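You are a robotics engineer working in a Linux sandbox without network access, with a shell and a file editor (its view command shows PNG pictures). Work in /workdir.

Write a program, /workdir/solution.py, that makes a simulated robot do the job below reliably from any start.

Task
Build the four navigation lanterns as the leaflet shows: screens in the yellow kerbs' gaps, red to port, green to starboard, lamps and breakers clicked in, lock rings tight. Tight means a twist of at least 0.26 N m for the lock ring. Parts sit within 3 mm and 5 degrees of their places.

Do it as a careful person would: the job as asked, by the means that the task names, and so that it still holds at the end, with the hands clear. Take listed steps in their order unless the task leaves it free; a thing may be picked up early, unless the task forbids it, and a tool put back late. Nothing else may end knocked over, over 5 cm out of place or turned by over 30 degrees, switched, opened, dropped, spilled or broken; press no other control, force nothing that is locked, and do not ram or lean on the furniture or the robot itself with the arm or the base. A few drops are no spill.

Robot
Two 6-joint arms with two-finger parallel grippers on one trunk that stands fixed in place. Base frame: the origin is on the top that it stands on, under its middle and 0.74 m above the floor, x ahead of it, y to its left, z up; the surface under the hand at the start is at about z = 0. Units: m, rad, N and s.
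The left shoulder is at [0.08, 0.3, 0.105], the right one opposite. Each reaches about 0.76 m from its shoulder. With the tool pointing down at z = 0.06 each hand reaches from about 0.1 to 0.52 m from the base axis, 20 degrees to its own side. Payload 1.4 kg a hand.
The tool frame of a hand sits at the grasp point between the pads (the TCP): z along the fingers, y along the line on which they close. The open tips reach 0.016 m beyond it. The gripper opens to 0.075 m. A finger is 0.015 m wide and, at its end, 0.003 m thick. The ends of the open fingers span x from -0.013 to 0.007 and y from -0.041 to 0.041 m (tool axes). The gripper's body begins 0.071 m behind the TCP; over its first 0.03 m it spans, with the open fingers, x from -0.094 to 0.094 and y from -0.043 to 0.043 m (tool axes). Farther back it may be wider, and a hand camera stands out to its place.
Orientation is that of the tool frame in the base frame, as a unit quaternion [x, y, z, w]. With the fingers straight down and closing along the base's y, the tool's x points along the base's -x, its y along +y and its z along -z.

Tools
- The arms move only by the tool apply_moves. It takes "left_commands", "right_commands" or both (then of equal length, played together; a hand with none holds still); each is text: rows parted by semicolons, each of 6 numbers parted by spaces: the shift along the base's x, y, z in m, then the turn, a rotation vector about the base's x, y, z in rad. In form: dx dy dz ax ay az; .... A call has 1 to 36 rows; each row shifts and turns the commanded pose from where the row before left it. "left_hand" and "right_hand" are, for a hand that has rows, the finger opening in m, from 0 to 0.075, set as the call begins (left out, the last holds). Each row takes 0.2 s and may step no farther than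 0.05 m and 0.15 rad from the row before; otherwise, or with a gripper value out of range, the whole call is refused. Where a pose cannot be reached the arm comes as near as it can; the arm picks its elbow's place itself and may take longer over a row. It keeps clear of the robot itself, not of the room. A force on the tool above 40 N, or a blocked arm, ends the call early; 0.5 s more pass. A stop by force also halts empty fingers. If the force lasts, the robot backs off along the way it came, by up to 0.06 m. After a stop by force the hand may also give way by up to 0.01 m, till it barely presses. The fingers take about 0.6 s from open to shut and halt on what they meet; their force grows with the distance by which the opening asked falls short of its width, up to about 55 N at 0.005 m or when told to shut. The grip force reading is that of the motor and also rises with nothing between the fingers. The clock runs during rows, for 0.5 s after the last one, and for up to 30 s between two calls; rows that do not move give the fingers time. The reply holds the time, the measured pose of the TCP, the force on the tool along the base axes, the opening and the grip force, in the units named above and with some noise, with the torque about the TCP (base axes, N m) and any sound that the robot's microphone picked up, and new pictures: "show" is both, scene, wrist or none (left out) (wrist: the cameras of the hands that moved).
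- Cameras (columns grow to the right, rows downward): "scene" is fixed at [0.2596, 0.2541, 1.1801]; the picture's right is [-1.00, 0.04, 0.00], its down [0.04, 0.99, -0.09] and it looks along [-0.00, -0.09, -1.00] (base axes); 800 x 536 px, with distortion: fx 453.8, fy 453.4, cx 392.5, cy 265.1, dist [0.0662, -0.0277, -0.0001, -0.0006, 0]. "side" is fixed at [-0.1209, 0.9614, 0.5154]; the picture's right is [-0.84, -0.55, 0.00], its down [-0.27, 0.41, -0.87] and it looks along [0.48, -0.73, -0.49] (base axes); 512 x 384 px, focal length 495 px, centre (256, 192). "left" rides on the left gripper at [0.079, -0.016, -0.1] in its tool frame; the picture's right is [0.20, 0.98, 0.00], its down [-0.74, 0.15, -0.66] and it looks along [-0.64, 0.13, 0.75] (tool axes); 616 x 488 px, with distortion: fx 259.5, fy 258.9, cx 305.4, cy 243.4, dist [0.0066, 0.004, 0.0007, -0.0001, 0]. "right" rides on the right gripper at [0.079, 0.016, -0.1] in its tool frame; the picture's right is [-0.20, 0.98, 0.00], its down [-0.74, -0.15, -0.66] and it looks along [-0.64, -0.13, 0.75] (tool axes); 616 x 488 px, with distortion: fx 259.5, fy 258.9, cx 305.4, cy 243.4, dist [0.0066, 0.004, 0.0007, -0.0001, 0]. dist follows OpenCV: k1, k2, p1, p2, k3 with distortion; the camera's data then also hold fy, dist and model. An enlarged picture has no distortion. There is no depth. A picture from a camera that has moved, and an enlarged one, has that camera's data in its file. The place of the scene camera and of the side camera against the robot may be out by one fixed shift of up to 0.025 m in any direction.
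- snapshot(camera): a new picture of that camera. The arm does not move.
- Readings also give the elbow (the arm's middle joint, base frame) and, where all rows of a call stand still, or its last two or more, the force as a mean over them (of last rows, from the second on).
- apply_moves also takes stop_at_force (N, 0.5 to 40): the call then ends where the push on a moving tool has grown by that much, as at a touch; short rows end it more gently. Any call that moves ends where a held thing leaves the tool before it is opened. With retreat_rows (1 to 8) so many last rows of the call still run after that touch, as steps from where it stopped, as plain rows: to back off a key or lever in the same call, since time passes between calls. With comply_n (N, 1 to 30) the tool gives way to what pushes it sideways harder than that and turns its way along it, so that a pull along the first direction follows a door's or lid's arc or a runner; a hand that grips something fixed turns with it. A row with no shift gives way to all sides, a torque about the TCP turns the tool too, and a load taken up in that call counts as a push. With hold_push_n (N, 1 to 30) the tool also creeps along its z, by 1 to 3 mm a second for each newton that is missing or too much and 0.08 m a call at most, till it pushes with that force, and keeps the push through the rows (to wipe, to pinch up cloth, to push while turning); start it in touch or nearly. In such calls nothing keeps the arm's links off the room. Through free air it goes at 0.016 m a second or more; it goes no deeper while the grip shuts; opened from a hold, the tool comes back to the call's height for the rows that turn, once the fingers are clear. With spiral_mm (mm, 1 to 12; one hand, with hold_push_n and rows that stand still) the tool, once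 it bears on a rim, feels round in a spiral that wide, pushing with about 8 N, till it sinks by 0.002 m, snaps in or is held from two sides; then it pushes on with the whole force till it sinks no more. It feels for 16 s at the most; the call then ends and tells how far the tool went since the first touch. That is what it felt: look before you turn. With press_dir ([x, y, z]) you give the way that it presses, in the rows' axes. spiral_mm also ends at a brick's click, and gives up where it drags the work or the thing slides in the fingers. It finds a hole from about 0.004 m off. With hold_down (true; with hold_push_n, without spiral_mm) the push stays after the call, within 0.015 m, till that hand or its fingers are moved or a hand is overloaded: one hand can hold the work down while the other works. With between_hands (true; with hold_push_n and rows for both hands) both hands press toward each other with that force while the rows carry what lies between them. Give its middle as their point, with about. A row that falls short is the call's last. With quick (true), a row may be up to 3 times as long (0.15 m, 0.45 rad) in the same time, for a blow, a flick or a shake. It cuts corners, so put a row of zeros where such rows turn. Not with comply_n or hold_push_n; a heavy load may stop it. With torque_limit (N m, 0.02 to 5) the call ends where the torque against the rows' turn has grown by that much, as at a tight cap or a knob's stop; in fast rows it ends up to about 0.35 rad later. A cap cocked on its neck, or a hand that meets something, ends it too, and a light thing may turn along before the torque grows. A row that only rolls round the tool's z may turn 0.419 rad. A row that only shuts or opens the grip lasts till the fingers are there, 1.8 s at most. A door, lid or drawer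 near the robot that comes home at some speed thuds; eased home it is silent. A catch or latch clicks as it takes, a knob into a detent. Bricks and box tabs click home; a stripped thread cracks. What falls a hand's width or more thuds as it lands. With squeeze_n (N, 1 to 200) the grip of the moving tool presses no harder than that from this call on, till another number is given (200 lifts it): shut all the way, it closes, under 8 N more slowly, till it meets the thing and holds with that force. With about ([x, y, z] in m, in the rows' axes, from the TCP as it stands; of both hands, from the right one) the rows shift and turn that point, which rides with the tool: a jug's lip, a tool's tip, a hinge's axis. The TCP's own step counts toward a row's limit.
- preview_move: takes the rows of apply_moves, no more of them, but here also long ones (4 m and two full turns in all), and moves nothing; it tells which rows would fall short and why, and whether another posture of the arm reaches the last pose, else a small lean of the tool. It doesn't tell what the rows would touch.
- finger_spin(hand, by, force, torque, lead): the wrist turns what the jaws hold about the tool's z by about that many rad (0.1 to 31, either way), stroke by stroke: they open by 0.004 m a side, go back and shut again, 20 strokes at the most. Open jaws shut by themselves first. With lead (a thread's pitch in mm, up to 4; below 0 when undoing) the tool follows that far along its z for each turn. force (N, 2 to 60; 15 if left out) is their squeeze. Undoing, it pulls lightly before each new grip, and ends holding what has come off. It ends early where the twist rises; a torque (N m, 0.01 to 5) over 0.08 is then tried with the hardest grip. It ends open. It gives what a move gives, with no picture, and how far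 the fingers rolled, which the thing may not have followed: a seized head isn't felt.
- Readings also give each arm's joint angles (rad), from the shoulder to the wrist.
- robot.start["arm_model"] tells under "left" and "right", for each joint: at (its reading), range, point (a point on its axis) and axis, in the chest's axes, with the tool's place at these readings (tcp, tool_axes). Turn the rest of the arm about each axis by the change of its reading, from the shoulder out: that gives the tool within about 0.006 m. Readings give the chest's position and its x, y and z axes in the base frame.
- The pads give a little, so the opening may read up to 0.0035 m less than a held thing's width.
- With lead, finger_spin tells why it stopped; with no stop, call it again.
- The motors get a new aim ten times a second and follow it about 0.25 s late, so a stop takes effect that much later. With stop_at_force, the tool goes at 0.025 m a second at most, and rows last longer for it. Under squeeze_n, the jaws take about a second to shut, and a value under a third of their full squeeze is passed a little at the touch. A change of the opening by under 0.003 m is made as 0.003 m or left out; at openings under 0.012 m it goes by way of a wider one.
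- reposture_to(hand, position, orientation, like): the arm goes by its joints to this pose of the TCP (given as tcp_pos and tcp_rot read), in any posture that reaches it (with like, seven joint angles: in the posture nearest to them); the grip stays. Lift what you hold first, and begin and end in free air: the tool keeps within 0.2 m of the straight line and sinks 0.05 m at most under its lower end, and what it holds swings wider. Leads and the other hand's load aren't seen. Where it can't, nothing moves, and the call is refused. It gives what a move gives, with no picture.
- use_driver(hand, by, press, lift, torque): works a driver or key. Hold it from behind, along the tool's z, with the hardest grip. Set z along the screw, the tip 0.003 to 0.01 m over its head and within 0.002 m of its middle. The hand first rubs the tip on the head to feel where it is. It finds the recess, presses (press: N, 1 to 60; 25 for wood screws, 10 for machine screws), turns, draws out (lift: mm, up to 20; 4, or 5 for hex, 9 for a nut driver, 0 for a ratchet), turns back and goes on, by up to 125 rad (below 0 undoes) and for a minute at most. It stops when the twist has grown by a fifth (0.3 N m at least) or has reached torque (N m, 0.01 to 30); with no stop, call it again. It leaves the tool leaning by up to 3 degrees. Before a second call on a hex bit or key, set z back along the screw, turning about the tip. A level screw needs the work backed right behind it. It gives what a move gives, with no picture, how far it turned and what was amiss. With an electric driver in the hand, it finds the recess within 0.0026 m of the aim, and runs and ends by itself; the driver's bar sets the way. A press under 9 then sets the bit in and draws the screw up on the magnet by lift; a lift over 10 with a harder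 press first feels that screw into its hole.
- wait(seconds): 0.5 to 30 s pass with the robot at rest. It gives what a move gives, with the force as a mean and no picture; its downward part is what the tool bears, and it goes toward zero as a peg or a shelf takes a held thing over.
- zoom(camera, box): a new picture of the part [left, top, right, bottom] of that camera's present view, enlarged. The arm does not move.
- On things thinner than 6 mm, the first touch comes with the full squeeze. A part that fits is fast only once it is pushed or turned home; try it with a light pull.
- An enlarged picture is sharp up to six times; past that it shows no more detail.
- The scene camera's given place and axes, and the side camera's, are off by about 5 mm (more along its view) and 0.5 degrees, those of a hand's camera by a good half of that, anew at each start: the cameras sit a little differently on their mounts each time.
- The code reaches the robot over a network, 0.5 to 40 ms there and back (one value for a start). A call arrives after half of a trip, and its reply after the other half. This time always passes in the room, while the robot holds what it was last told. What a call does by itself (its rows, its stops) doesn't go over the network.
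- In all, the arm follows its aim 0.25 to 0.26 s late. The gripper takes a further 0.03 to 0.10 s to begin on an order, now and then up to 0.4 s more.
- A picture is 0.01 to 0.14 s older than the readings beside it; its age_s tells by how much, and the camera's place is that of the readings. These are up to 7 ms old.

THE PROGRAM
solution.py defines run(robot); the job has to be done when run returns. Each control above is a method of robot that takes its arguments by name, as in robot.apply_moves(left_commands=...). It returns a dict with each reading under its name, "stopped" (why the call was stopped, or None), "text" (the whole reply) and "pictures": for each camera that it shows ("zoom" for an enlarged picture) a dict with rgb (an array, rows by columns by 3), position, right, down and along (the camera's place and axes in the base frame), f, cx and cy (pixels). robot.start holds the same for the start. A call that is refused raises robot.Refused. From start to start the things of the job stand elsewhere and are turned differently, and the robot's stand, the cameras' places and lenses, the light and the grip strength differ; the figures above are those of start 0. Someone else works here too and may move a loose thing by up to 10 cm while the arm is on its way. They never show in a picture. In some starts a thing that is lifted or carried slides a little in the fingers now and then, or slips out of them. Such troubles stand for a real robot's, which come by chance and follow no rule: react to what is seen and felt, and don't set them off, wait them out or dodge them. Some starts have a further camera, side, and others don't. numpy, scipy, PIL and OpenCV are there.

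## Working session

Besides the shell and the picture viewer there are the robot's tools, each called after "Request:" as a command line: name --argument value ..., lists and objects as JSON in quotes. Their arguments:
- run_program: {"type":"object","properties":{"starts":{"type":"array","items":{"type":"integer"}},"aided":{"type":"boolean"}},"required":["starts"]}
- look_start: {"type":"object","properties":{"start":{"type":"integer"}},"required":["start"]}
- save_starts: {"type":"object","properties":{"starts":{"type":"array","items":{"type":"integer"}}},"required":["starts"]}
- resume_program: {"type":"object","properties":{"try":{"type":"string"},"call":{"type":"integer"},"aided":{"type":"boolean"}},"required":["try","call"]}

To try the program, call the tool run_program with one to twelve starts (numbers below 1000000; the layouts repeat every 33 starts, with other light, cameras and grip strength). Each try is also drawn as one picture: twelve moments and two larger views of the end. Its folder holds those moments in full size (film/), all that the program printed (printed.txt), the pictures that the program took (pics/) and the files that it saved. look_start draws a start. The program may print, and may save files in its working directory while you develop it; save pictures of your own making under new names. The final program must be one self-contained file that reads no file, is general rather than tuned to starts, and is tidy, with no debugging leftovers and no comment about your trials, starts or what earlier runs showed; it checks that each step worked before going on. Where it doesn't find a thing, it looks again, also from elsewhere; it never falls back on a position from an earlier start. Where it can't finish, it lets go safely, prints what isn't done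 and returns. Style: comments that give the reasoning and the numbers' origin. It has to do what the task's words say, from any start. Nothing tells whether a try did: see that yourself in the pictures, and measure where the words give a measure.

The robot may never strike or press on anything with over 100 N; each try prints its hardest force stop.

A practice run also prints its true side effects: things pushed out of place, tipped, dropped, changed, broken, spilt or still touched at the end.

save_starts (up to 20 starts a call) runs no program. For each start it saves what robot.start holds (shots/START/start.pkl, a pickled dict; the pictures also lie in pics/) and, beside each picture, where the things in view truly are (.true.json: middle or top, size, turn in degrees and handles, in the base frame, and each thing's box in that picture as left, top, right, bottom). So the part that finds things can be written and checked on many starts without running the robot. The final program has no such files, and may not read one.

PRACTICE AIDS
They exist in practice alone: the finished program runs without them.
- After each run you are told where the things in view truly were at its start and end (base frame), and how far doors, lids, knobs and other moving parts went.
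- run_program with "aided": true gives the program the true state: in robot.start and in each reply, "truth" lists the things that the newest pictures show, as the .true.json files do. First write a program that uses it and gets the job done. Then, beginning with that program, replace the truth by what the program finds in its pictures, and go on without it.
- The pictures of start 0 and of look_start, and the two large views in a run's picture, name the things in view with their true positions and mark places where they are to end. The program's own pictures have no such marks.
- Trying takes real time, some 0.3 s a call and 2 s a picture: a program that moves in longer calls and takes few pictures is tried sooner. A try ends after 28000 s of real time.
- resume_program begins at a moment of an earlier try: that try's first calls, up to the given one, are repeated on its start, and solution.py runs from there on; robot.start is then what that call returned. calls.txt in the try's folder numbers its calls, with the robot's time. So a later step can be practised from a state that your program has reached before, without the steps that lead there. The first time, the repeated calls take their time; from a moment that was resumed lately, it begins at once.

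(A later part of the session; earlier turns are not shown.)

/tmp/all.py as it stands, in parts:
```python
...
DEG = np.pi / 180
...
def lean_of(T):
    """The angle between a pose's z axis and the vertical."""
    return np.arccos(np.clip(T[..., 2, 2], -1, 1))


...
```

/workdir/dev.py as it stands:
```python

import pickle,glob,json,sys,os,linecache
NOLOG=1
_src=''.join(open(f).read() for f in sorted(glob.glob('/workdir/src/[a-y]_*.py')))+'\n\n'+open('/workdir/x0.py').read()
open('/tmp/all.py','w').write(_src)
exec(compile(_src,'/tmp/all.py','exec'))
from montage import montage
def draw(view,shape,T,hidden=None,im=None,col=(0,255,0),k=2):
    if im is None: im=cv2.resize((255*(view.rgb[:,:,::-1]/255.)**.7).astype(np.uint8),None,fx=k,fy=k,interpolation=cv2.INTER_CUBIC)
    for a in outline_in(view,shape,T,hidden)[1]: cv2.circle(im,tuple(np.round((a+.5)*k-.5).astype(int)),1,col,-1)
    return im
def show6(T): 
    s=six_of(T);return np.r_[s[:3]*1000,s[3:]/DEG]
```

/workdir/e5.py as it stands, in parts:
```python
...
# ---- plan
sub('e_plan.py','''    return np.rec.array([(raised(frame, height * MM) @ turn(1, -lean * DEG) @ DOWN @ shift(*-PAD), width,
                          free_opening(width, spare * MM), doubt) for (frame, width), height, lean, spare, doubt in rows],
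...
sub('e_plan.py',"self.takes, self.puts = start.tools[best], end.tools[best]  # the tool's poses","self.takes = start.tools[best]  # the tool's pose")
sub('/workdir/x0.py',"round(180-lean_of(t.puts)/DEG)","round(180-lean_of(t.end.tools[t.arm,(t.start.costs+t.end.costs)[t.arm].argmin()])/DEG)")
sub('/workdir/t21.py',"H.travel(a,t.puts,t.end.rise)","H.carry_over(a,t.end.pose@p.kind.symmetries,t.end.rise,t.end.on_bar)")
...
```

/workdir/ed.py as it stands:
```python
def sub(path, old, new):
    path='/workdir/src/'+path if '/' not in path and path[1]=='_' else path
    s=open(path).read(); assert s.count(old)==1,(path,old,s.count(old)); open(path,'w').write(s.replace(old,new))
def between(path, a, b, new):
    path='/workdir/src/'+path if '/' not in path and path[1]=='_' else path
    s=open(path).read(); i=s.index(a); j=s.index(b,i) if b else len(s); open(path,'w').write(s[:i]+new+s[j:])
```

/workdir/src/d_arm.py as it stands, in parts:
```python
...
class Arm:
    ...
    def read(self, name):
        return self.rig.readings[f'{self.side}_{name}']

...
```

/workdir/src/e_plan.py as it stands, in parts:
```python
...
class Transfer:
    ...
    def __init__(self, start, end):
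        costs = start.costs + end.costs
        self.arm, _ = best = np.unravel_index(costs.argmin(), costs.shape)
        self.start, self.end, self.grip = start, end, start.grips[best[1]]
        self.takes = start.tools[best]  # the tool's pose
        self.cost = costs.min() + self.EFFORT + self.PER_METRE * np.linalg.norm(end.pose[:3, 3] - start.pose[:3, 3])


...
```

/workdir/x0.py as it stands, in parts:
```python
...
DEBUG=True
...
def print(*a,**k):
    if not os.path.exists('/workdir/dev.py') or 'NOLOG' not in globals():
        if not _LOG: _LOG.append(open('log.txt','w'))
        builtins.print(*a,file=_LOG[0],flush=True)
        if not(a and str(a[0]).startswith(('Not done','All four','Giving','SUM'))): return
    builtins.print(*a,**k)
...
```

Request:
run_program --starts '[66,67,68,69,70,72,73,74,75,76,77,79]'

```text
start 66: the program ran to its end; ended at 2003 s after 1322 calls; force stops 0; side effects: none; picture: runs/019_start66/film.png
truly, at the start (base frame, m): wide light screen middle [0.436, 0.162, 0.018], turned -22.0 degrees; red lantern lens middle [0.078, -0.13, 0.025], turned -29.0 degrees; narrow light screen middle [0.336, 0.421, 0.018], turned 101.0 degrees; clear lantern lens middle [0.168, -0.327, 0.025], turned -142.0 degrees; medium light screen middle [0.452, 0.262, 0.018], turned -5.0 degrees; clear lantern lens middle [0.426, -0.107, 0.025], turned 179.0 degrees; wide light screen middle [0.536, 0.557, 0.018], turned -36.0 degrees; green lantern lens middle [0.535, -0.146, 0.025], turned -108.0 degrees; lantern lamp middle [0.424, 0.316, 0.009], turned -1.0 degrees; lock ring middle [0.148, 0.157, 0.007], turned -25.0 degrees; three amp blade breaker middle [0.291, -0.354, 0.022], turned -107.0 degrees;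 lantern lamp middle [0.517, 0.427, 0.009], turned -28.0 degrees; lock ring middle [0.224, 0.564, 0.007], turned 78.0 degrees; ten amp blade breaker middle [0.317, -0.268, 0.022], turned -107.0 degrees; lantern lamp middle [0.34, 0.369, 0.009], turned -29.0 degrees; lock ring middle [0.395, 0.541, 0.007], turned 125.0 degrees
truly, at the end (base frame, m): wide light screen middle [0.333, 0.182, 0.054], turned -124.0 degrees; red lantern lens middle [0.334, 0.184, 0.061], turned 12.0 degrees; narrow light screen middle [0.324, 0.094, 0.054], turned -180.0 degrees; clear lantern lens middle [0.334, 0.005, 0.061], turned 83.0 degrees; medium light screen middle [0.339, 0.004, 0.054], turned 1.0 degrees; clear lantern lens middle [0.334, 0.095, 0.061], turned -121.0 degrees; wide light screen middle [0.332, -0.082, 0.054], turned 123.0 degrees; green lantern lens middle [0.334, -0.084, 0.061], turned -92.0 degrees; lantern lamp middle [0.334, -0.085, 0.047], turned 102.0 degrees; lock ring middle [0.334, 0.185, 0.036], turned -22.0 degrees; three amp blade breaker middle [0.278, -0.085, 0.039], turned -89.0 degrees; lantern lamp middle [0.334, 0.185, 0.047], turned -178.0 degrees; lock ring middle [0.334, -0.085, 0.036], turned -156.0 degrees; ten amp blade breaker middle [0.278, 0.095, 0.039], turned -87.0 degrees; lantern lamp middle [0.334, 0.095, 0.047], turned 43.0 degrees; lock ring middle [0.334, 0.095, 0.036], turned 68.0 degrees
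All four lanterns are built.

start 67: the program ran to its end; ended at 1902 s after 1255 calls; force stops 0; side effects: none; picture: runs/019_start67/film.png
truly, at the start (base frame, m): wide light screen middle [0.171, -0.169, 0.018], turned -53.0 degrees; red lantern lens middle [0.463, -0.578, 0.025], turned -164.0 degrees; narrow light screen middle [0.321, -0.002, 0.018], turned 118.0 degrees; clear lantern lens middle [0.163, -0.251, 0.025], turned 149.0 degrees; medium light screen middle [0.376, -0.036, 0.018], turned 136.0 degrees; clear lantern lens middle [0.422, -0.297, 0.025], turned -133.0 degrees; wide light screen middle [0.426, -0.105, 0.018], turned 125.0 degrees; green lantern lens middle [0.409, -0.486, 0.025], turned -121.0 degrees; lantern lamp middle [0.415, -0.17, 0.009], turned -86.0 degrees; lock ring middle [0.558, 0.137, 0.007], turned -163.0 degrees; three amp blade breaker middle [0.119, -0.504, 0.022], turned -119.0 degrees; lantern lamp middle [0.45, 0.14, 0.009], turned -33.0 degrees; lock ring middle [0.448, 0.058, 0.007], turned 168.0 degrees; ten amp blade breaker middle [0.164, -0.425, 0.022], turned -119.0 degrees; lantern lamp middle [0.502, 0.209, 0.009], turned -1.0 degrees; lock ring middle [0.324, 0.291, 0.007], turned -56.0 degrees
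truly, at the end (base frame, m): red lantern lens middle [0.333, -0.115, 0.061], turned -79.0 degrees; narrow light screen middle [0.322, -0.205, 0.054], turned 180.0 degrees; clear lantern lens middle [0.335, -0.295, 0.061], turned 179.0 degrees; medium light screen middle [0.34, -0.295, 0.054], turned 0.0 degrees; clear lantern lens middle [0.334, -0.206, 0.061], turned -132.0 degrees; wide light screen middle [0.332, -0.118, 0.054], turned -123.0 degrees; green lantern lens middle [0.335, -0.385, 0.061], turned -57.0 degrees; lantern lamp middle [0.334, -0.385, 0.047], turned -126.0 degrees; lock ring middle [0.334, -0.385, 0.036], turned -11.0 degrees; three amp blade breaker middle [0.278, -0.385, 0.039], turned -88.0 degrees; lantern lamp middle [0.334, -0.115, 0.047], turned 42.0 degrees; lock ring middle [0.334, -0.115, 0.036], turned -8.0 degrees; ten amp blade breaker middle [0.278, -0.205, 0.039], turned 91.0 degrees; lantern lamp middle [0.334, -0.205, 0.047], turned -33.0 degrees; lock ring middle [0.334, -0.295, 0.036], turned 130.0 degrees; five amp blade breaker middle [0.278, -0.295, 0.039], turned -91.0 degrees
All four lanterns are built.

start 68: the program ran to its end; ended at 1633 s after 1161 calls; force stops 0; side effects: none; picture: runs/019_start68/film.png
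truly, at the start (base frame, m): wide light screen middle [0.321, 0.63, 0.018], turned -87.0 degrees; red lantern lens middle [0.146, 0.232, 0.025], turned 37.0 degrees; narrow light screen middle [0.362, 0.767, 0.018], turned -66.0 degrees; clear lantern lens middle [0.428, 0.195, 0.025], turned -47.0 degrees; medium light screen middle [0.125, 0.444, 0.018], turned 124.0 degrees; clear lantern lens middle [0.393, -0.078, 0.025], turned 48.0 degrees; wide light screen middle [0.121, 0.642, 0.018], turned -143.0 degrees; green lantern lens middle [0.222, -0.273, 0.025], turned -167.0 degrees; lantern lamp middle [0.441, 0.426, 0.009], turned 28.0 degrees; lock ring middle [0.435, 0.346, 0.007], turned -1.0 degrees; three amp blade breaker middle [0.186, -0.022, 0.022], turned -73.0 degrees; lantern lamp middle [0.167, 0.385, 0.009], turned 8.0 degrees; lock ring middle [0.378, 0.511, 0.007], turned 19.0 degrees; ten amp blade breaker middle [0.159, 0.064, 0.022], turned -73.0 degrees; lantern lamp middle [0.403, 0.642, 0.009], turned 28.0 degrees; lock ring middle [0.531, 0.718, 0.007], turned 83.0 degrees
truly, at the end (base frame, m): wide light screen middle [0.332, 0.382, 0.054], turned -124.0 degrees; red lantern lens middle [0.334, 0.386, 0.061], turned 79.0 degrees; narrow light screen middle [0.323, 0.295, 0.054], turned 180.0 degrees; clear lantern lens middle [0.334, 0.294, 0.061], turned -47.0 degrees; medium light screen middle [0.338, 0.204, 0.054], turned 0.0 degrees; clear lantern lens middle [0.334, 0.204, 0.061], turned -58.0 degrees; wide light screen middle [0.121, 0.642, 0.018], turned -143.0 degrees; green lantern lens middle [0.222, -0.273, 0.025], turned -167.0 degrees; lantern lamp middle [0.334, 0.295, 0.047], turned 113.0 degrees; lock ring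 middle [0.334, 0.295, 0.036], turned -88.0 degrees; three amp blade breaker middle [0.278, 0.385, 0.039], turned -90.0 degrees; lantern lamp middle [0.334, 0.385, 0.047], turned 93.0 degrees; lock ring middle [0.334, 0.385, 0.036], turned -7.0 degrees; ten amp blade breaker middle [0.278, 0.295, 0.039], turned 89.0 degrees; lantern lamp middle [0.334, 0.205, 0.047], turned 110.0 degrees; lock ring middle [0.531, 0.718, 0.007], turned 83.0 degrees
Not done: starboard lamp, starboard wide screen, starboard lens, starboard lock ring.

start 69: the program crashed; ended at 577 s after 358 calls; force stops 0; side effects: none; picture: runs/019_start69/film.png
truly, at the start (base frame, m): wide light screen middle [0.452, -0.075, 0.018], turned 1.0 degrees; red lantern lens middle [0.461, -0.497, 0.025], turned -156.0 degrees; narrow light screen middle [0.077, -0.121, 0.018], turned -145.0 degrees; clear lantern lens middle [0.166, -0.645, 0.025], turned -12.0 degrees; medium light screen middle [0.226, 0.376, 0.018], turned -71.0 degrees; clear lantern lens middle [0.363, -0.421, 0.025], turned 123.0 degrees; wide light screen middle [0.447, 0.123, 0.018], turned 52.0 degrees; green lantern lens middle [0.446, -0.209, 0.025], turned 145.0 degrees; lantern lamp middle [0.41, 0.37, 0.009], turned 26.0 degrees; lock ring middle [0.147, -0.121, 0.007], turned -165.0 degrees; three amp blade breaker middle [0.278, -0.499, 0.022], turned -78.0 degrees; lantern lamp middle [0.11, 0.18, 0.009], turned -180.0 degrees; lock ring middle [0.559, 0.284, 0.007], turned 147.0 degrees; ten amp blade breaker middle [0.259, -0.411, 0.022], turned -78.0 degrees; lantern lamp middle [0.397, -0.047, 0.009], turned 149.0 degrees; lock ring middle [0.362, 0.151, 0.007], turned -17.0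 degrees
truly, at the end (base frame, m): wide light screen middle [0.452, -0.075, 0.018], turned 1.0 degrees; red lantern lens middle [0.461, -0.497, 0.025], turned -156.0 degrees; narrow light screen middle [0.077, -0.121, 0.018], turned -145.0 degrees; clear lantern lens middle [0.166, -0.645, 0.025], turned -12.0 degrees; medium light screen middle [0.226, 0.376, 0.018], turned -71.0 degrees; clear lantern lens middle [0.363, -0.421, 0.025], turned 123.0 degrees; wide light screen middle [0.447, 0.123, 0.018], turned 52.0 degrees; green lantern lens middle [0.446, -0.209, 0.025], turned 145.0 degrees; lantern lamp middle [0.334, -0.015, 0.047], turned -148.0 degrees; lock ring middle [0.147, -0.121, 0.007], turned -165.0 degrees; three amp blade breaker middle [0.278, -0.499, 0.022], turned -78.0 degrees; lantern lamp middle [0.11, 0.18, 0.009], turned -180.0 degrees; lock ring middle [0.559, 0.284, 0.007], turned 147.0 degrees; ten amp blade breaker middle [0.259, -0.411, 0.022], turned -78.0 degrees; lantern lamp middle [0.334, -0.105, 0.047], turned 11.0 degrees; lock ring middle [0.362, 0.151, 0.007], turned -17.0 degrees
Traceback (most recent call last):
  File "solution.py", line 2359, in run
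    job.build()
    ~~~~~~~~~^^
  File "solution.py", line 2089, in build
    self.attempt(seat)
    ~~~~~~~~~~~~^^^^^^
  File "solution.py", line 2096, in attempt
    self.bring(seat)
    ~~~~~~~~~~^^^^^^
  File "solution.py", line 2135, in bring
    if DEBUG: route_note(part, routes[part])
              ~~~~~~~~~~^^^^^^^^^^^^^^^^^^^^
  File "solution.py", line 2391, in route_note
    print('  ',part,f'{part.score:.2f}',part.middle()/MM,[('LR'[t.arm],round(180-lean_of(t.takes)/DEG),round(180-lean_of(t.end.tools[t.arm,(t.start.costs+t.end.costs)[t.arm].argmin()])/DEG),round(t.grip.width/MM),float(round(t.grip.doubt,1)),float(round(t.cost,1)),*map(int,t.end.pose[:2,3]/MM)) for t in R])
                                                                                                                                            ~~~~~~~~~~~~~^~~~~~~~~~~~
ValueError: operands could not be broadcast together with shapes (2,58) (2,28)

start 70: the program ran to its end; ended at 1875 s after 1256 calls; force stops 0; side effects: none; picture: runs/019_start70/film.png
truly, at the start (base frame, m): wide light screen middle [0.393, 0.252, 0.018], turned 147.0 degrees; red lantern lens middle [0.179, -0.216, 0.025], turned 43.0 degrees; narrow light screen middle [0.34, 0.299, 0.018], turned -153.0 degrees; clear lantern lens middle [0.512, -0.505, 0.025], turned 65.0 degrees; medium light screen middle [0.427, 0.384, 0.018], turned -171.0 degrees; clear lantern lens middle [0.419, -0.52, 0.025], turned -176.0 degrees; wide light screen middle [0.456, 0.192, 0.018], turned 160.0 degrees; green lantern lens middle [0.404, -0.422, 0.025], turned -42.0 degrees; lantern lamp middle [0.339, 0.217, 0.009], turned -87.0 degrees; lock ring middle [0.428, 0.09, 0.007], turned -3.0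 degrees; three amp blade breaker middle [0.23, -0.462, 0.022], turned -99.0 degrees; lantern lamp middle [0.165, 0.111, 0.009], turned 81.0 degrees; lock ring middle [0.434, -0.03, 0.007], turned 170.0 degrees; ten amp blade breaker middle [0.243, -0.373, 0.022], turned -99.0 degrees; lantern lamp middle [0.083, -0.143, 0.009], turned 121.0 degrees; lock ring middle [0.325, 0.131, 0.007], turned 110.0 degrees
truly, at the end (base frame, m): wide light screen middle [0.332, -0.018, 0.054], turned -123.0 degrees; red lantern lens middle [0.334, -0.014, 0.061], turned 115.0 degrees; narrow light screen middle [0.324, -0.105, 0.054], turned -180.0 degrees; clear lantern lens middle [0.335, -0.195, 0.061], turned 65.0 degrees; medium light screen middle [0.339, -0.196, 0.054], turned -1.0 degrees; clear lantern lens middle [0.333, -0.105, 0.061], turned -162.0 degrees; wide light screen middle [0.332, -0.282, 0.054], turned 123.0 degrees; green lantern lens middle [0.334, -0.285, 0.061], turned 6.0 degrees; lantern lamp middle [0.334, -0.195, 0.047], turned 60.0 degrees; lock ring middle [0.334, -0.285, 0.036], turned 90.0 degrees; three amp blade breaker middle [0.278, -0.285, 0.039], turned -92.0 degrees; lantern lamp middle [0.334, -0.105, 0.047], turned -91.0 degrees; lock ring middle [0.334, -0.015, 0.036], turned 114.0 degrees; ten amp blade breaker middle [0.278, -0.105, 0.039], turned -92.0 degrees; lantern lamp middle [0.334, -0.285, 0.047], turned -90.0 degrees; lock ring middle [0.334, -0.105, 0.036], turned -2.0 degrees
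All four lanterns are built.

start 72: the program ran to its end; ended at 2032 s after 1359 calls; force stops 0; side effects: none; picture: runs/019_start72/film.png
truly, at the start (base frame, m): wide light screen middle [0.117, 0.128, 0.018], turned -111.0 degrees; red lantern lens middle [0.08, -0.544, 0.025], turned 73.0 degrees; narrow light screen middle [0.363, 0.087, 0.018], turned 84.0 degrees; clear lantern lens middle [0.464, -0.609, 0.025], turned 113.0 degrees; medium light screen middle [0.208, 0.336, 0.018], turned -64.0 degrees; clear lantern lens middle [0.513, -0.522, 0.025], turned 75.0 degrees; wide light screen middle [0.303, 0.177, 0.018], turned 29.0 degrees; green lantern lens middle [0.136, -0.151, 0.025], turned 56.0 degrees; lantern lamp middle [0.267, 0.412, 0.009], turned -35.0 degrees; lock ring middle [0.437, 0.181, 0.007], turned 136.0 degrees; three amp blade breaker middle [0.307, -0.547, 0.022], turned -112.0 degrees; lantern lamp middle [0.288, 0.257, 0.009], turned 112.0 degrees; lock ring middle [0.102, 0.044, 0.007], turned 8.0 degrees; ten amp blade breaker middle [0.34, -0.464, 0.022], turned -112.0 degrees; lantern lamp middle [0.557, 0.337, 0.009], turned 75.0 degrees; lock ring middle [0.442, 0.274, 0.007], turned -104.0 degrees
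truly, at the end (base frame, m): wide light screen middle [0.332, -0.282, 0.054], turned 124.0 degrees; red lantern lens middle [0.333, -0.015, 0.061], turned -146.0 degrees; narrow light screen middle [0.323, -0.105, 0.054], turned 179.0 degrees; clear lantern lens middle [0.334, -0.195, 0.061], turned 143.0 degrees; medium light screen middle [0.339, -0.196, 0.054], turned 0.0 degrees; clear lantern lens middle [0.335, -0.105, 0.061], turned 105.0 degrees; wide light screen middle [0.332, -0.019, 0.054], turned -123.0 degrees; green lantern lens middle [0.334, -0.286, 0.061], turned 44.0 degrees; lantern lamp middle [0.334, -0.105, 0.047], turned 44.0 degrees; lock ring middle [0.334, -0.015, 0.036], turned 75.0 degrees; three amp blade breaker middle [0.278, -0.285, 0.039], turned -90.0 degrees; lantern lamp middle [0.334, -0.015, 0.047], turned 137.0 degrees; lock ring middle [0.334, -0.105, 0.036], turned -3.0 degrees; ten amp blade breaker middle [0.278, -0.105, 0.039], turned -91.0 degrees; lantern lamp middle [0.334, -0.285, 0.047], turned 13.0 degrees; lock ring middle [0.334, -0.285, 0.036], turned 130.0 degrees
All four lanterns are built.

start 73: the program ran to its end; ended at 2157 s after 1354 calls; force stops 0; side effects: none; picture: runs/019_start73/film.png
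truly, at the start (base frame, m): wide light screen middle [0.115, 0.082, 0.018], turned -56.0 degrees; red lantern lens middle [0.359, -0.774, 0.025], turned -111.0 degrees; narrow light screen middle [0.315, 0.111, 0.018], turned 9.0 degrees; clear lantern lens middle [0.088, -0.482, 0.025], turned -131.0 degrees; medium light screen middle [0.128, -0.113, 0.018], turned 179.0 degrees; clear lantern lens middle [0.4, -0.523, 0.025], turned 80.0 degrees; wide light screen middle [0.22, 0.223, 0.018], turned -19.0 degrees; green lantern lens middle [0.456, -0.298, 0.025], turned 113.0 degrees; lantern lamp middle [0.367, -0.05, 0.009], turned -34.0 degrees; lock ring middle [0.373, 0.117, 0.007], turned 86.0 degrees; three amp blade breaker middle [0.243, -0.606, 0.022], turned -77.0 degrees; lantern lamp middle [0.449, -0.029, 0.009], turned -149.0 degrees; lock ring middle [0.298, 0.253, 0.007], turned 57.0 degrees; ten amp blade breaker middle [0.223, -0.518, 0.022], turned -77.0 degrees; lantern lamp middle [0.18, -0.139, 0.009], turned 26.0 degrees; lock ring middle [0.462, 0.215, 0.007], turned -84.0 degrees
truly, at the end (base frame, m): wide light screen middle [0.332, -0.118, 0.054], turned -124.0 degrees; red lantern lens middle [0.334, -0.115, 0.061], turned -26.0 degrees; narrow light screen middle [0.323, -0.205, 0.054], turned -180.0 degrees; clear lantern lens middle [0.334, -0.296, 0.061], turned -26.0 degrees; medium light screen middle [0.34, -0.295, 0.054], turned 0.0 degrees; clear lantern lens middle [0.334, -0.205, 0.061], turned 125.0 degrees; wide light screen middle [0.332, -0.382, 0.054], turned 124.0 degrees; green lantern lens middle [0.334, -0.386, 0.061], turned 57.0 degrees; lock ring middle [0.334, -0.115, 0.036], turned 92.0 degrees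; three amp blade breaker middle [0.278, -0.385, 0.039], turned -91.0 degrees; lantern lamp middle [0.334, -0.295, 0.047], turned 145.0 degrees; lock ring middle [0.334, -0.295, 0.036], turned -44.0 degrees; ten amp blade breaker middle [0.278, -0.205, 0.039], turned -91.0 degrees; lock ring middle [0.334, -0.385, 0.036], turned -79.0 degrees; five amp blade breaker middle [0.278, -0.295, 0.039], turned -90.0 degrees; lantern lamp middle [0.334, -0.205, 0.047], turned -174.0 degrees
All four lanterns are built.

start 74: the program crashed; ended at 254 s after 145 calls; force stops 0; side effects: none; picture: runs/019_start74/film.png
truly, at the start (base frame, m): wide light screen middle [0.403, 0.407, 0.018], turned 92.0 degrees; red lantern lens middle [0.431, -0.278, 0.025], turned -59.0 degrees; narrow light screen middle [0.166, 0.295, 0.018], turned 154.0 degrees; clear lantern lens middle [0.173, -0.193, 0.025], turned 96.0 degrees; medium light screen middle [0.363, 0.506, 0.018], turned 95.0 degrees; clear lantern lens middle [0.129, -0.039, 0.025], turned -60.0 degrees; wide light screen middle [0.471, 0.064, 0.018], turned -117.0 degrees; green lantern lens middle [0.327, -0.306, 0.025], turned 151.0 degrees; lantern lamp middle [0.15, 0.223, 0.009], turned -123.0 degrees; lock ring middle [0.138, 0.141, 0.007], turned -48.0 degrees; three amp blade breaker middle [0.242, -0.302, 0.022], turned -90.0 degrees; lantern lamp middle [0.41, 0.315, 0.009], turned -45.0 degrees; lock ring middle [0.603, 0.301, 0.007], turned 86.0 degrees; ten amp blade breaker middle [0.242, -0.213, 0.022], turned -90.0 degrees; lantern lamp middle [0.401, 0.101, 0.009], turned 148.0 degrees; lock ring middle [0.495, 0.588, 0.007], turned 90.0 degrees
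truly, at the end (base frame, m): wide light screen middle [0.403, 0.407, 0.018], turned 92.0 degrees; red lantern lens middle [0.431, -0.278, 0.025], turned -59.0 degrees; narrow light screen middle [0.166, 0.295, 0.018], turned 154.0 degrees; clear lantern lens middle [0.173, -0.193, 0.025], turned 96.0 degrees; medium light screen middle [0.363, 0.506, 0.018], turned 95.0 degrees; clear lantern lens middle [0.129, -0.039, 0.025], turned -60.0 degrees; wide light screen middle [0.471, 0.064, 0.018], turned -117.0 degrees; green lantern lens middle [0.327, -0.306, 0.025], turned 151.0 degrees; lantern lamp middle [0.15, 0.223, 0.009], turned -123.0 degrees; lock ring middle [0.138, 0.141, 0.007], turned -48.0 degrees; three amp blade breaker middle [0.242, -0.302, 0.022], turned -90.0 degrees; lantern lamp middle [0.41, 0.315, 0.009], turned -45.0 degrees; lock ring middle [0.603, 0.301, 0.007], turned 86.0 degrees; ten amp blade breaker middle [0.242, -0.213, 0.022], turned -90.0 degrees; lantern lamp middle [0.401, 0.101, 0.009], turned 148.0 degrees; lock ring middle [0.495, 0.588, 0.007], turned 90.0 degrees
Traceback (most recent call last):
  File "solution.py", line 2359, in run
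    job.build()
    ~~~~~~~~~^^
  File "solution.py", line 2089, in build
    self.attempt(seat)
    ~~~~~~~~~~~~^^^^^^
  File "solution.py", line 2096, in attempt
    self.bring(seat)
    ~~~~~~~~~~^^^^^^
  File "solution.py", line 2135, in bring
    if DEBUG: route_note(part, routes[part])
              ~~~~~~~~~~^^^^^^^^^^^^^^^^^^^^
  File "solution.py", line 2391, in route_note
    print('  ',part,f'{part.score:.2f}',part.middle()/MM,[('LR'[t.arm],round(180-lean_of(t.takes)/DEG),round(180-lean_of(t.end.tools[t.arm,(t.start.costs+t.end.costs)[t.arm].argmin()])/DEG),round(t.grip.width/MM),float(round(t.grip.doubt,1)),float(round(t.cost,1)),*map(int,t.end.pose[:2,3]/MM)) for t in R])
                                                                                                                                            ~~~~~~~~~~~~~^~~~~~~~~~~~
ValueError: operands could not be broadcast together with shapes (2,28) (2,55)

start 75: the program crashed; ended at 255 s after 143 calls; force stops 0; side effects: none; picture: runs/019_start75/film.png
truly, at the start (base frame, m): wide light screen middle [0.153, 0.137, 0.018], turned -1.0 degrees; red lantern lens middle [0.441, -0.14, 0.025], turned 87.0 degrees; narrow light screen middle [0.303, 0.385, 0.018], turned -88.0 degrees; clear lantern lens middle [0.452, -0.038, 0.025], turned -113.0 degrees; medium light screen middle [0.084, 0.652, 0.018], turned 47.0 degrees; clear lantern lens middle [0.279, -0.373, 0.025], turned 27.0 degrees; wide light screen middle [0.386, 0.434, 0.018], turned 151.0 degrees; green lantern lens middle [0.041, -0.163, 0.025], turned 57.0 degrees; lantern lamp middle [0.453, 0.545, 0.009], turned -82.0 degrees; lock ring middle [0.463, 0.465, 0.007], turned -172.0 degrees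; three amp blade breaker middle [0.277, -0.213, 0.022], turned -68.0 degrees; lantern lamp middle [0.414, 0.625, 0.009], turned -33.0 degrees; lock ring middle [0.374, 0.535, 0.007], turned 163.0 degrees; ten amp blade breaker middle [0.243, -0.13, 0.022], turned -68.0 degrees; lantern lamp middle [0.444, 0.689, 0.009], turned 145.0 degrees; lock ring middle [0.121, 0.438, 0.007], turned -77.0 degrees
truly, at the end (base frame, m): wide light screen middle [0.153, 0.137, 0.018], turned -1.0 degrees; red lantern lens middle [0.441, -0.14, 0.025], turned 87.0 degrees; narrow light screen middle [0.303, 0.385, 0.018], turned -88.0 degrees; clear lantern lens middle [0.452, -0.038, 0.025], turned -113.0 degrees; medium light screen middle [0.084, 0.652, 0.018], turned 47.0 degrees; clear lantern lens middle [0.279, -0.373, 0.025], turned 27.0 degrees; wide light screen middle [0.386, 0.434, 0.018], turned 151.0 degrees; green lantern lens middle [0.041, -0.163, 0.025], turned 57.0 degrees; lantern lamp middle [0.453, 0.545, 0.009], turned -82.0 degrees; lock ring middle [0.463, 0.465, 0.007], turned -172.0 degrees; three amp blade breaker middle [0.277, -0.213, 0.022], turned -68.0 degrees; lantern lamp middle [0.334, 0.285, 0.047], turned -94.0 degrees; lock ring middle [0.374, 0.535, 0.007], turned 163.0 degrees; ten amp blade breaker middle [0.243, -0.13, 0.022], turned -68.0 degrees; lantern lamp middle [0.444, 0.689, 0.009], turned 145.0 degrees; lock ring middle [0.121, 0.438, 0.007], turned -77.0 degrees
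Traceback (most recent call last):
  File "solution.py", line 2359, in run
    job.build()
    ~~~~~~~~~^^
  File "solution.py", line 2089, in build
    self.attempt(seat)
    ~~~~~~~~~~~~^^^^^^
  File "solution.py", line 2096, in attempt
    self.bring(seat)
    ~~~~~~~~~~^^^^^^
  File "solution.py", line 2135, in bring
    if DEBUG: route_note(part, routes[part])
              ~~~~~~~~~~^^^^^^^^^^^^^^^^^^^^
  File "solution.py", line 2391, in route_note
    print('  ',part,f'{part.score:.2f}',part.middle()/MM,[('LR'[t.arm],round(180-lean_of(t.takes)/DEG),round(180-lean_of(t.end.tools[t.arm,(t.start.costs+t.end.costs)[t.arm].argmin()])/DEG),round(t.grip.width/MM),float(round(t.grip.doubt,1)),float(round(t.cost,1)),*map(int,t.end.pose[:2,3]/MM)) for t in R])
                                                                                                                                            ~~~~~~~~~~~~~^~~~~~~~~~~~
ValueError: operands could not be broadcast together with shapes (2,58) (2,28)

start 76: the program ran to its end; ended at 1954 s after 1315 calls; force stops 0; side effects: none; picture: runs/019_start76/film.png
truly, at the start (base frame, m): wide light screen middle [0.151, -0.2, 0.018], turned 61.0 degrees; red lantern lens middle [0.392, -0.49, 0.025], turned 54.0 degrees; narrow light screen middle [0.145, -0.121, 0.018], turned 93.0 degrees; clear lantern lens middle [0.451, -0.31, 0.025], turned 66.0 degrees; medium light screen middle [0.281, 0.295, 0.018], turned 85.0 degrees; clear lantern lens middle [0.522, -0.56, 0.025], turned 105.0 degrees; wide light screen middle [0.458, 0.061, 0.018], turned -133.0 degrees; green lantern lens middle [0.444, -0.627, 0.025], turned -66.0 degrees; lantern lamp middle [0.3, 0.204, 0.009], turned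 131.0 degrees; lock ring middle [0.459, -0.141, 0.007], turned -43.0 degrees; three amp blade breaker middle [0.249, -0.618, 0.022], turned -112.0 degrees; lantern lamp middle [0.338, 0.028, 0.009], turned -10.0 degrees; lock ring middle [0.493, -0.013, 0.007], turned 101.0 degrees; ten amp blade breaker middle [0.282, -0.535, 0.022], turned -112.0 degrees; lantern lamp middle [0.107, 0.162, 0.009], turned -56.0 degrees; lock ring middle [0.573, 0.144, 0.007], turned 145.0 degrees
truly, at the end (base frame, m): wide light screen middle [0.332, -0.118, 0.054], turned -126.0 degrees; red lantern lens middle [0.334, -0.116, 0.061], turned 140.0 degrees; narrow light screen middle [0.323, -0.206, 0.054], turned 180.0 degrees; clear lantern lens middle [0.334, -0.205, 0.061], turned 65.0 degrees; medium light screen middle [0.339, -0.295, 0.054], turned -1.0 degrees; clear lantern lens middle [0.334, -0.295, 0.061], turned 165.0 degrees; wide light screen middle [0.332, -0.381, 0.054], turned 123.0 degrees; green lantern lens middle [0.334, -0.385, 0.061], turned -77.0 degrees; lantern lamp middle [0.334, -0.295, 0.047], turned 10.0 degrees; lock ring middle [0.334, -0.115, 0.036], turned -100.0 degrees; three amp blade breaker middle [0.278, -0.385, 0.039], turned -90.0 degrees; lantern lamp middle [0.334, -0.115, 0.047], turned 48.0 degrees; lock ring middle [0.334, -0.295, 0.036], turned 44.0 degrees; ten amp blade breaker middle [0.278, -0.205, 0.039], turned -91.0 degrees; lantern lamp middle [0.334, -0.385, 0.047], turned -15.0 degrees; lock ring middle [0.334, -0.385, 0.036], turned -17.0 degrees
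All four lanterns are built.

start 77: the program ran to its end; ended at 1637 s after 1067 calls; force stops 0; side effects: none; picture: runs/019_start77/film.png
truly, at the start (base frame, m): wide light screen middle [0.425, 0.561, 0.018], turned -169.0 degrees; red lantern lens middle [0.123, 0.11, 0.025], turned 164.0 degrees; narrow light screen middle [0.007, 0.613, 0.018], turned 69.0 degrees; clear lantern lens middle [0.123, -0.016, 0.025], turned -64.0 degrees; medium light screen middle [0.082, 0.488, 0.018], turned -110.0 degrees; clear lantern lens middle [0.161, -0.112, 0.025], turned 2.0 degrees; wide light screen middle [0.451, 0.356, 0.018], turned 41.0 degrees; green lantern lens middle [0.447, 0.151, 0.025], turned -92.0 degrees; lantern lamp middle [0.119, 0.542, 0.009], turned -77.0 degrees; lock ring middle [0.167, 0.418, 0.007], turned -71.0 degrees; three amp blade breaker middle [0.3, -0.108, 0.022], turned -79.0 degrees; lantern lamp middle [0.382, 0.735, 0.009], turned 115.0 degrees; lock ring middle [0.432, 0.251, 0.007], turned -138.0 degrees; ten amp blade breaker middle [0.282, -0.02, 0.022], turned -79.0 degrees; lantern lamp middle [0.369, 0.512, 0.009], turned -126.0 degrees; lock ring middle [0.134, 0.766, 0.007], turned -177.0 degrees
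truly, at the end (base frame, m): wide light screen middle [0.331, 0.118, 0.054], turned 124.0 degrees; red lantern lens middle [0.334, 0.385, 0.061], turned -169.0 degrees; narrow light screen middle [0.323, 0.295, 0.054], turned 180.0 degrees; clear lantern lens middle [0.334, 0.295, 0.061], turned -78.0 degrees; medium light screen middle [0.086, 0.509, 0.012], turned -108.0 degrees; clear lantern lens middle [0.161, -0.112, 0.025], turned 2.0 degrees; wide light screen middle [0.331, 0.381, 0.054], turned -124.0 degrees; green lantern lens middle [0.334, 0.115, 0.061], turned -118.0 degrees; lantern lamp middle [0.334, 0.295, 0.047], turned 113.0 degrees; lock ring middle [0.334, 0.295, 0.038], turned -117.0 degrees; three amp blade breaker middle [0.278, 0.115, 0.039], turned 90.0 degrees; lantern lamp middle [0.334, 0.385, 0.047], turned -78.0 degrees; lock ring middle [0.334, 0.385, 0.037], turned 126.0 degrees; ten amp blade breaker middle [0.278, 0.295, 0.039], turned -90.0 degrees; lantern lamp middle [0.334, 0.205, 0.047], turned 57.0 degrees; lock ring middle [0.334, 0.115, 0.038], turned 173.0 degrees
Not done: stern medium screen, stern lens, stern lock ring.

start 79: the program crashed; ended at 156 s after 95 calls; force stops 0; side effects: none; picture: runs/019_start79/film.png
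truly, at the start (base frame, m): wide light screen middle [0.406, 0.506, 0.018], turned 149.0 degrees; red lantern lens middle [0.478, 0.026, 0.025], turned -84.0 degrees; narrow light screen middle [0.29, 0.631, 0.018], turned 74.0 degrees; clear lantern lens middle [0.141, 0.044, 0.025], turned 29.0 degrees; medium light screen middle [0.47, 0.554, 0.018], turned 87.0 degrees; clear lantern lens middle [0.43, -0.121, 0.025], turned -2.0 degrees; wide light screen middle [0.378, 0.6, 0.018], turned 137.0 degrees; green lantern lens middle [0.548, -0.133, 0.025], turned -153.0 degrees; lantern lamp middle [0.308, 0.44, 0.009], turned 13.0 degrees; lock ring middle [0.091, 0.459, 0.007], turned -60.0 degrees; three amp blade breaker middle [0.15, -0.165, 0.022], turned -105.0 degrees; lantern lamp middle [0.355, 0.68, 0.009], turned 177.0 degrees; lock ring middle [0.469, 0.191, 0.007], turned -122.0 degrees; ten amp blade breaker middle [0.173, -0.078, 0.022], turned -105.0 degrees; lantern lamp middle [0.074, 0.589, 0.009], turned 82.0 degrees; lock ring middle [0.378, 0.392, 0.007], turned 142.0 degrees
truly, at the end (base frame, m): wide light screen middle [0.406, 0.506, 0.018], turned 149.0 degrees; red lantern lens middle [0.478, 0.026, 0.025], turned -84.0 degrees; narrow light screen middle [0.29, 0.631, 0.018], turned 74.0 degrees; clear lantern lens middle [0.141, 0.044, 0.025], turned 29.0 degrees; medium light screen middle [0.47, 0.554, 0.018], turned 87.0 degrees; clear lantern lens middle [0.43, -0.121, 0.025], turned -2.0 degrees; wide light screen middle [0.378, 0.6, 0.018], turned 137.0 degrees; green lantern lens middle [0.548, -0.133, 0.025], turned -153.0 degrees; lantern lamp middle [0.308, 0.44, 0.009], turned 13.0 degrees; lock ring middle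 [0.091, 0.459, 0.007], turned -60.0 degrees; three amp blade breaker middle [0.15, -0.165, 0.022], turned -105.0 degrees; lantern lamp middle [0.355, 0.68, 0.009], turned 177.0 degrees; lock ring middle [0.469, 0.191, 0.007], turned -122.0 degrees; ten amp blade breaker middle [0.173, -0.078, 0.022], turned -105.0 degrees; lantern lamp middle [0.074, 0.589, 0.009], turned 82.0 degrees; lock ring middle [0.378, 0.392, 0.007], turned 142.0 degrees
Traceback (most recent call last):
  File "solution.py", line 2359, in run
    job.build()
    ~~~~~~~~~^^
  File "solution.py", line 2089, in build
    self.attempt(seat)
    ~~~~~~~~~~~~^^^^^^
  File "solution.py", line 2096, in attempt
    self.bring(seat)
    ~~~~~~~~~~^^^^^^
  File "solution.py", line 2135, in bring
    if DEBUG: route_note(part, routes[part])
              ~~~~~~~~~~^^^^^^^^^^^^^^^^^^^^
  File "solution.py", line 2391, in route_note
    print('  ',part,f'{part.score:.2f}',part.middle()/MM,[('LR'[t.arm],round(180-lean_of(t.takes)/DEG),round(180-lean_of(t.end.tools[t.arm,(t.start.costs+t.end.costs)[t.arm].argmin()])/DEG),round(t.grip.width/MM),float(round(t.grip.doubt,1)),float(round(t.cost,1)),*map(int,t.end.pose[:2,3]/MM)) for t in R])
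                                                                                                                                            ~~~~~~~~~~~~~^~~~~~~~~~~~
ValueError: operands could not be broadcast together with shapes (2,28) (2,52)
```

```bash
cd /workdir && python - <<'E'
from ed import *
sub('x0.py',"round(180-lean_of(t.end.tools[t.arm,(t.start.costs+t.end.costs)[t.arm].argmin()])/DEG)","round(180-lean_of(t.puts)/DEG)")
sub('e_plan.py',"        self.takes = start.tools[best]  # the tool's pose\n","        self.takes = start.tools[best]  # the tool's pose\n        if DEBUG: self.puts = end.tools[best]\n")
E
cat > t22.py <<'E'
import sys,glob,re
for d in sorted(glob.glob(f'runs/{sys.argv[1]}_*')):
    L=open(d+'/log.txt').read().split('\n');name=''
    print(d, 'feel',sum('feel' in l for l in L),'over',sum(l.startswith('   over') for l in L),'lag',sum(l.startswith('   lag') for l in L), 'picks',sum('gripped' in l for l in L))
    last=None
    for i,l in enumerate(L):
        if l and not l.startswith((' ','==','bar','SUM')) and l!=last: print('    ',i+1,l[:150]);last=l
        elif '!!' in l and 'snap' not in l: print('    ',i+1,l[:150])
E
python t22.py 019
```

```text
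runs/019_start66 feel 10 over 22 lag 5 picks 28
     85 gone: ('red breaker', array([ 0.3, -0.3,  0.0]))
     134 gone: ('purple breaker', array([ 0.3, -0.3,  0.0])) ('red breaker', array([ 0.3, -0.3,  0.0]))
     212 starboard wide screen: the black wide screen is not where it was
     232    !! c531 left hand out of reach, approached as far as the arm can: row 2 (row 2: the arm would meet the robot's body; short by 0.004 m and 0.0 rad)
     233 port lens: the left arm stopped: out of reach
     594 All four lanterns are built.
runs/019_start67 feel 3 over 22 lag 4 picks 28
     578 All four lanterns are built.
runs/019_start68 feel 2 over 16 lag 2 picks 24
     117 starboard lamp: the fingers came down on something at the white lamp
     121    !! c279 stopped in row 21 (left hand): the arm was blocked (arm near the robot's body); the commanded pose is now the measured one
     122 starboard lamp: the left arm stopped: stopped in row 21 (left hand): the arm was blocked (arm near the robot's body); the commanded pose is now the me
     125 starboard lamp: the left arm has no free way there
     136 starboard lamp: the fingers came down on something at the white lamp
     157 masthead narrow screen: the fingers came down on something at the blue narrow screen
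     488 Not done: starboard lamp, starboard wide screen, starboard lens, starboard lock ring.
runs/019_start69 feel 0 over 2 lag 4 picks 5
     31 gone: ('white lamp', array([0.1, 0.2, 0.0])) ('white lamp', array([0.4, 0.4, 0.0]))
     40 gone: ('white lamp', array([0.1, 0.2, 0.0]))
runs/019_start70 feel 10 over 22 lag 4 picks 28
     581 All four lanterns are built.
runs/019_start72 feel 2 over 20 lag 5 picks 27
     219 port lens: the red lens is not where it was
     588 All four lanterns are built.
runs/019_start73 feel 1 over 21 lag 5 picks 32
     211 port lens: the fingers came down on something at the red lens
     599 All four lanterns are built.
runs/019_start74 feel 0 over 1 lag 1 picks 2
runs/019_start75 feel 0 over 1 lag 2 picks 2
runs/019_start76 feel 4 over 20 lag 1 picks 29
     433 starboard lock ring: the fingers came down on something at the black lock ring
     578 All four lanterns are built.
runs/019_start77 feel 14 over 22 lag 3 picks 25
     106 gone: ('grey medium screen', array([0.1, 0.5, 0.0]))
     172 stern medium screen: no arm can bring the part there
     487 Not done: stern medium screen, stern lens, stern lock ring.
runs/019_start79 feel 0 over 0 lag 1 picks 0
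```

```bash
cd /workdir && sed -n 108,160p runs/019_start68/log.txt | cut -c1-190
```

```text
   seated #49 c250 0.87 122 [-0.8  0.0  0.1 -0.1 -0.9  0.0] [0.87, 0.78]
   press 12 [-0.4  0.2 -0.5  0.2  0.2 -0.1] [-0.2, 1.7, 9.0]
   press 16 [-0.3  0.6 -0.5  0.2  0.4 -0.0] [1.1, 0.6, 14.3]
   !! c256 heard: snap
   press 20 [-0.4  0.4 -1.4  0.3  0.5 -0.1] [1.2, -1.1, 17.7]
== starboard lamp t=538 cpu=126
   white lamp 0.82 [160.7 298.9   8.8] [('L', 20, 20, 18, 0.8, 11.0, 308, -24), ('R', 45, 45, 18, 0.0, 9.5, 252, 1), ('L', 6, 6, 18, 0.0, 7.0, 326, 117)]
   locate #50 c261 0.74 143 [-1.3  1.1 -1.7  0.0  0.0 -8.2] 
   at grip [-2.3  0.8 12.9  0.1  2.2  0.0]
starboard lamp: the fingers came down on something at the white lamp
   survey #51 c277 scene 20 20 []
== starboard lamp t=560 cpu=143
   white lamp 0.82 [161.3 298.8   8.8] [('L', 30, 0, 42, 0.5, 10.3, 162, 566), ('L', 45, 45, 18, 0.0, 9.1, 144, 556), ('L', 6, 6, 18, 0.0, 8.3, 326, 117)]
   !! c279 stopped in row 21 (left hand): the arm was blocked (arm near the robot's body); the commanded pose is now the measured one
starboard lamp: the left arm stopped: stopped in row 21 (left hand): the arm was blocked (arm near the robot's body); the commanded pose is now the measured one
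== starboard lamp t=584 cpu=148
   white lamp 0.82 [161.3 298.8   8.8] [('L', 10, 10, 42, 0.5, 11.2, 308, -24), ('R', 45, 45, 18, 0.0, 9.5, 252, 1), ('L', 6, 6, 18, 0.0, 7.0, 326, 117)]
starboard lamp: the left arm has no free way there
== starboard lamp t=584 cpu=154
   white lamp 0.82 [161.3 298.8   8.8] [('L', 0, 0, 42, 0.5, 10.6, 162, 566), ('L', 45, 45, 18, 0.0, 9.1, 144, 556), ('L', 6, 6, 18, 0.0, 8.3, 326, 117)]
starboard lamp: the left arm has no free way there
== starboard lamp t=584 cpu=160
   white lamp 0.82 [161.3 298.8   8.8] [('L', 25, 5, 42, 0.5, 11.7, 162, 566), ('L', 45, 45, 18, 0.0, 9.1, 144, 556), ('L', 6, 6, 18, 0.0, 8.3, 326, 117)]
starboard lamp: the left arm has no free way there
== starboard lamp t=584 cpu=166
   white lamp 0.82 [161.3 298.8   8.8] [('L', 20, 20, 18, 0.8, 30.9, 308, -24), ('R', 45, 45, 18, 0.0, 9.5, 252, 1), ('L', 6, 6, 18, 0.0, 7.0, 326, 117)]
   locate #52 c286 0.75 143 [-1.9  0.4 -1.3 -0.0 -0.0 -8.4] 
   at grip [-1.3 -0.8 11.0  0.2  1.9 -0.7]
starboard lamp: the fingers came down on something at the white lamp
   survey #53 c302 scene 20 20 []
== port wide screen t=626 cpu=183
   black wide screen 0.92 [311.0 630.4  18.0] [('L', 6, 6, 34, 0.0, 7.6, 325, 387)]
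   locate #54 c305 0.94 192 [ 2.0  1.2  0.0 -0.1 -0.1  3.0] 
   at grip [-0.3 -0.7 -1.8  0.0  0.1 -0.1]
   gripped 33.1 of 33.7 9.9
   hold #55 c312 0.87 144 [ 0.1  0.3  0.1  0.1  0.1 -1.1] 
   sight #56 c314 0.84 215 [ 0.9 -0.5 -0.4 -0.1  0.0 -0.4] 
   over [ 0.1 -0.4 -0.3  0.1  0.1 -0.2]
   down 0.4 [ 0.7 -0.2  5.5 -0.1 -0.0 -0.1]
   feel 0 [-0.3  0.0 -4.6 -0.3  1.0  0.2]
   down -3.0 [-0.3 -0.5  0.6 -0.0  0.3 -0.1]
   sight #57 c322 0.88 209 [-0.1  0.8  0.6 -0.0  0.2  0.4] 
   hold #58 c323 0.86 133 [-0.0  0.0  0.0 -0.0  0.1 -0.0] 
   in seat [-0.7 -1.5  0.3 -0.0  0.1 -0.3]
   seated #59 c327 0.65 180 [-0.9 -2.2  1.7 -2.3  2.3 -0.3] [0.65, 0.58]
== masthead narrow screen t=673 cpu=184
   blue narrow screen 0.87 [352.2 766.0  18.0] [('L', 35, 35, 7, 2.0, 12.1, 339, 630), ('L', 14, 14, 31, 0.0, 8.2, 325, 297)]
   locate #60 c330 0.99 115 [ 2.0  2.0  0.7 -0.2 -0.2 -5.5] 
   at grip [ 1.8  0.5  6.6  0.5 -0.4 -0.2]
masthead narrow screen: the fingers came down on something at the blue narrow screen
   survey #61 c345 scene 20 20 []
== stern medium screen t=694 cpu=201
   grey medium screen 0.88 [117.1 447.9  18.0] [('L', 6, 6, 34, 0.0, 7.7, 326, 207)]
```

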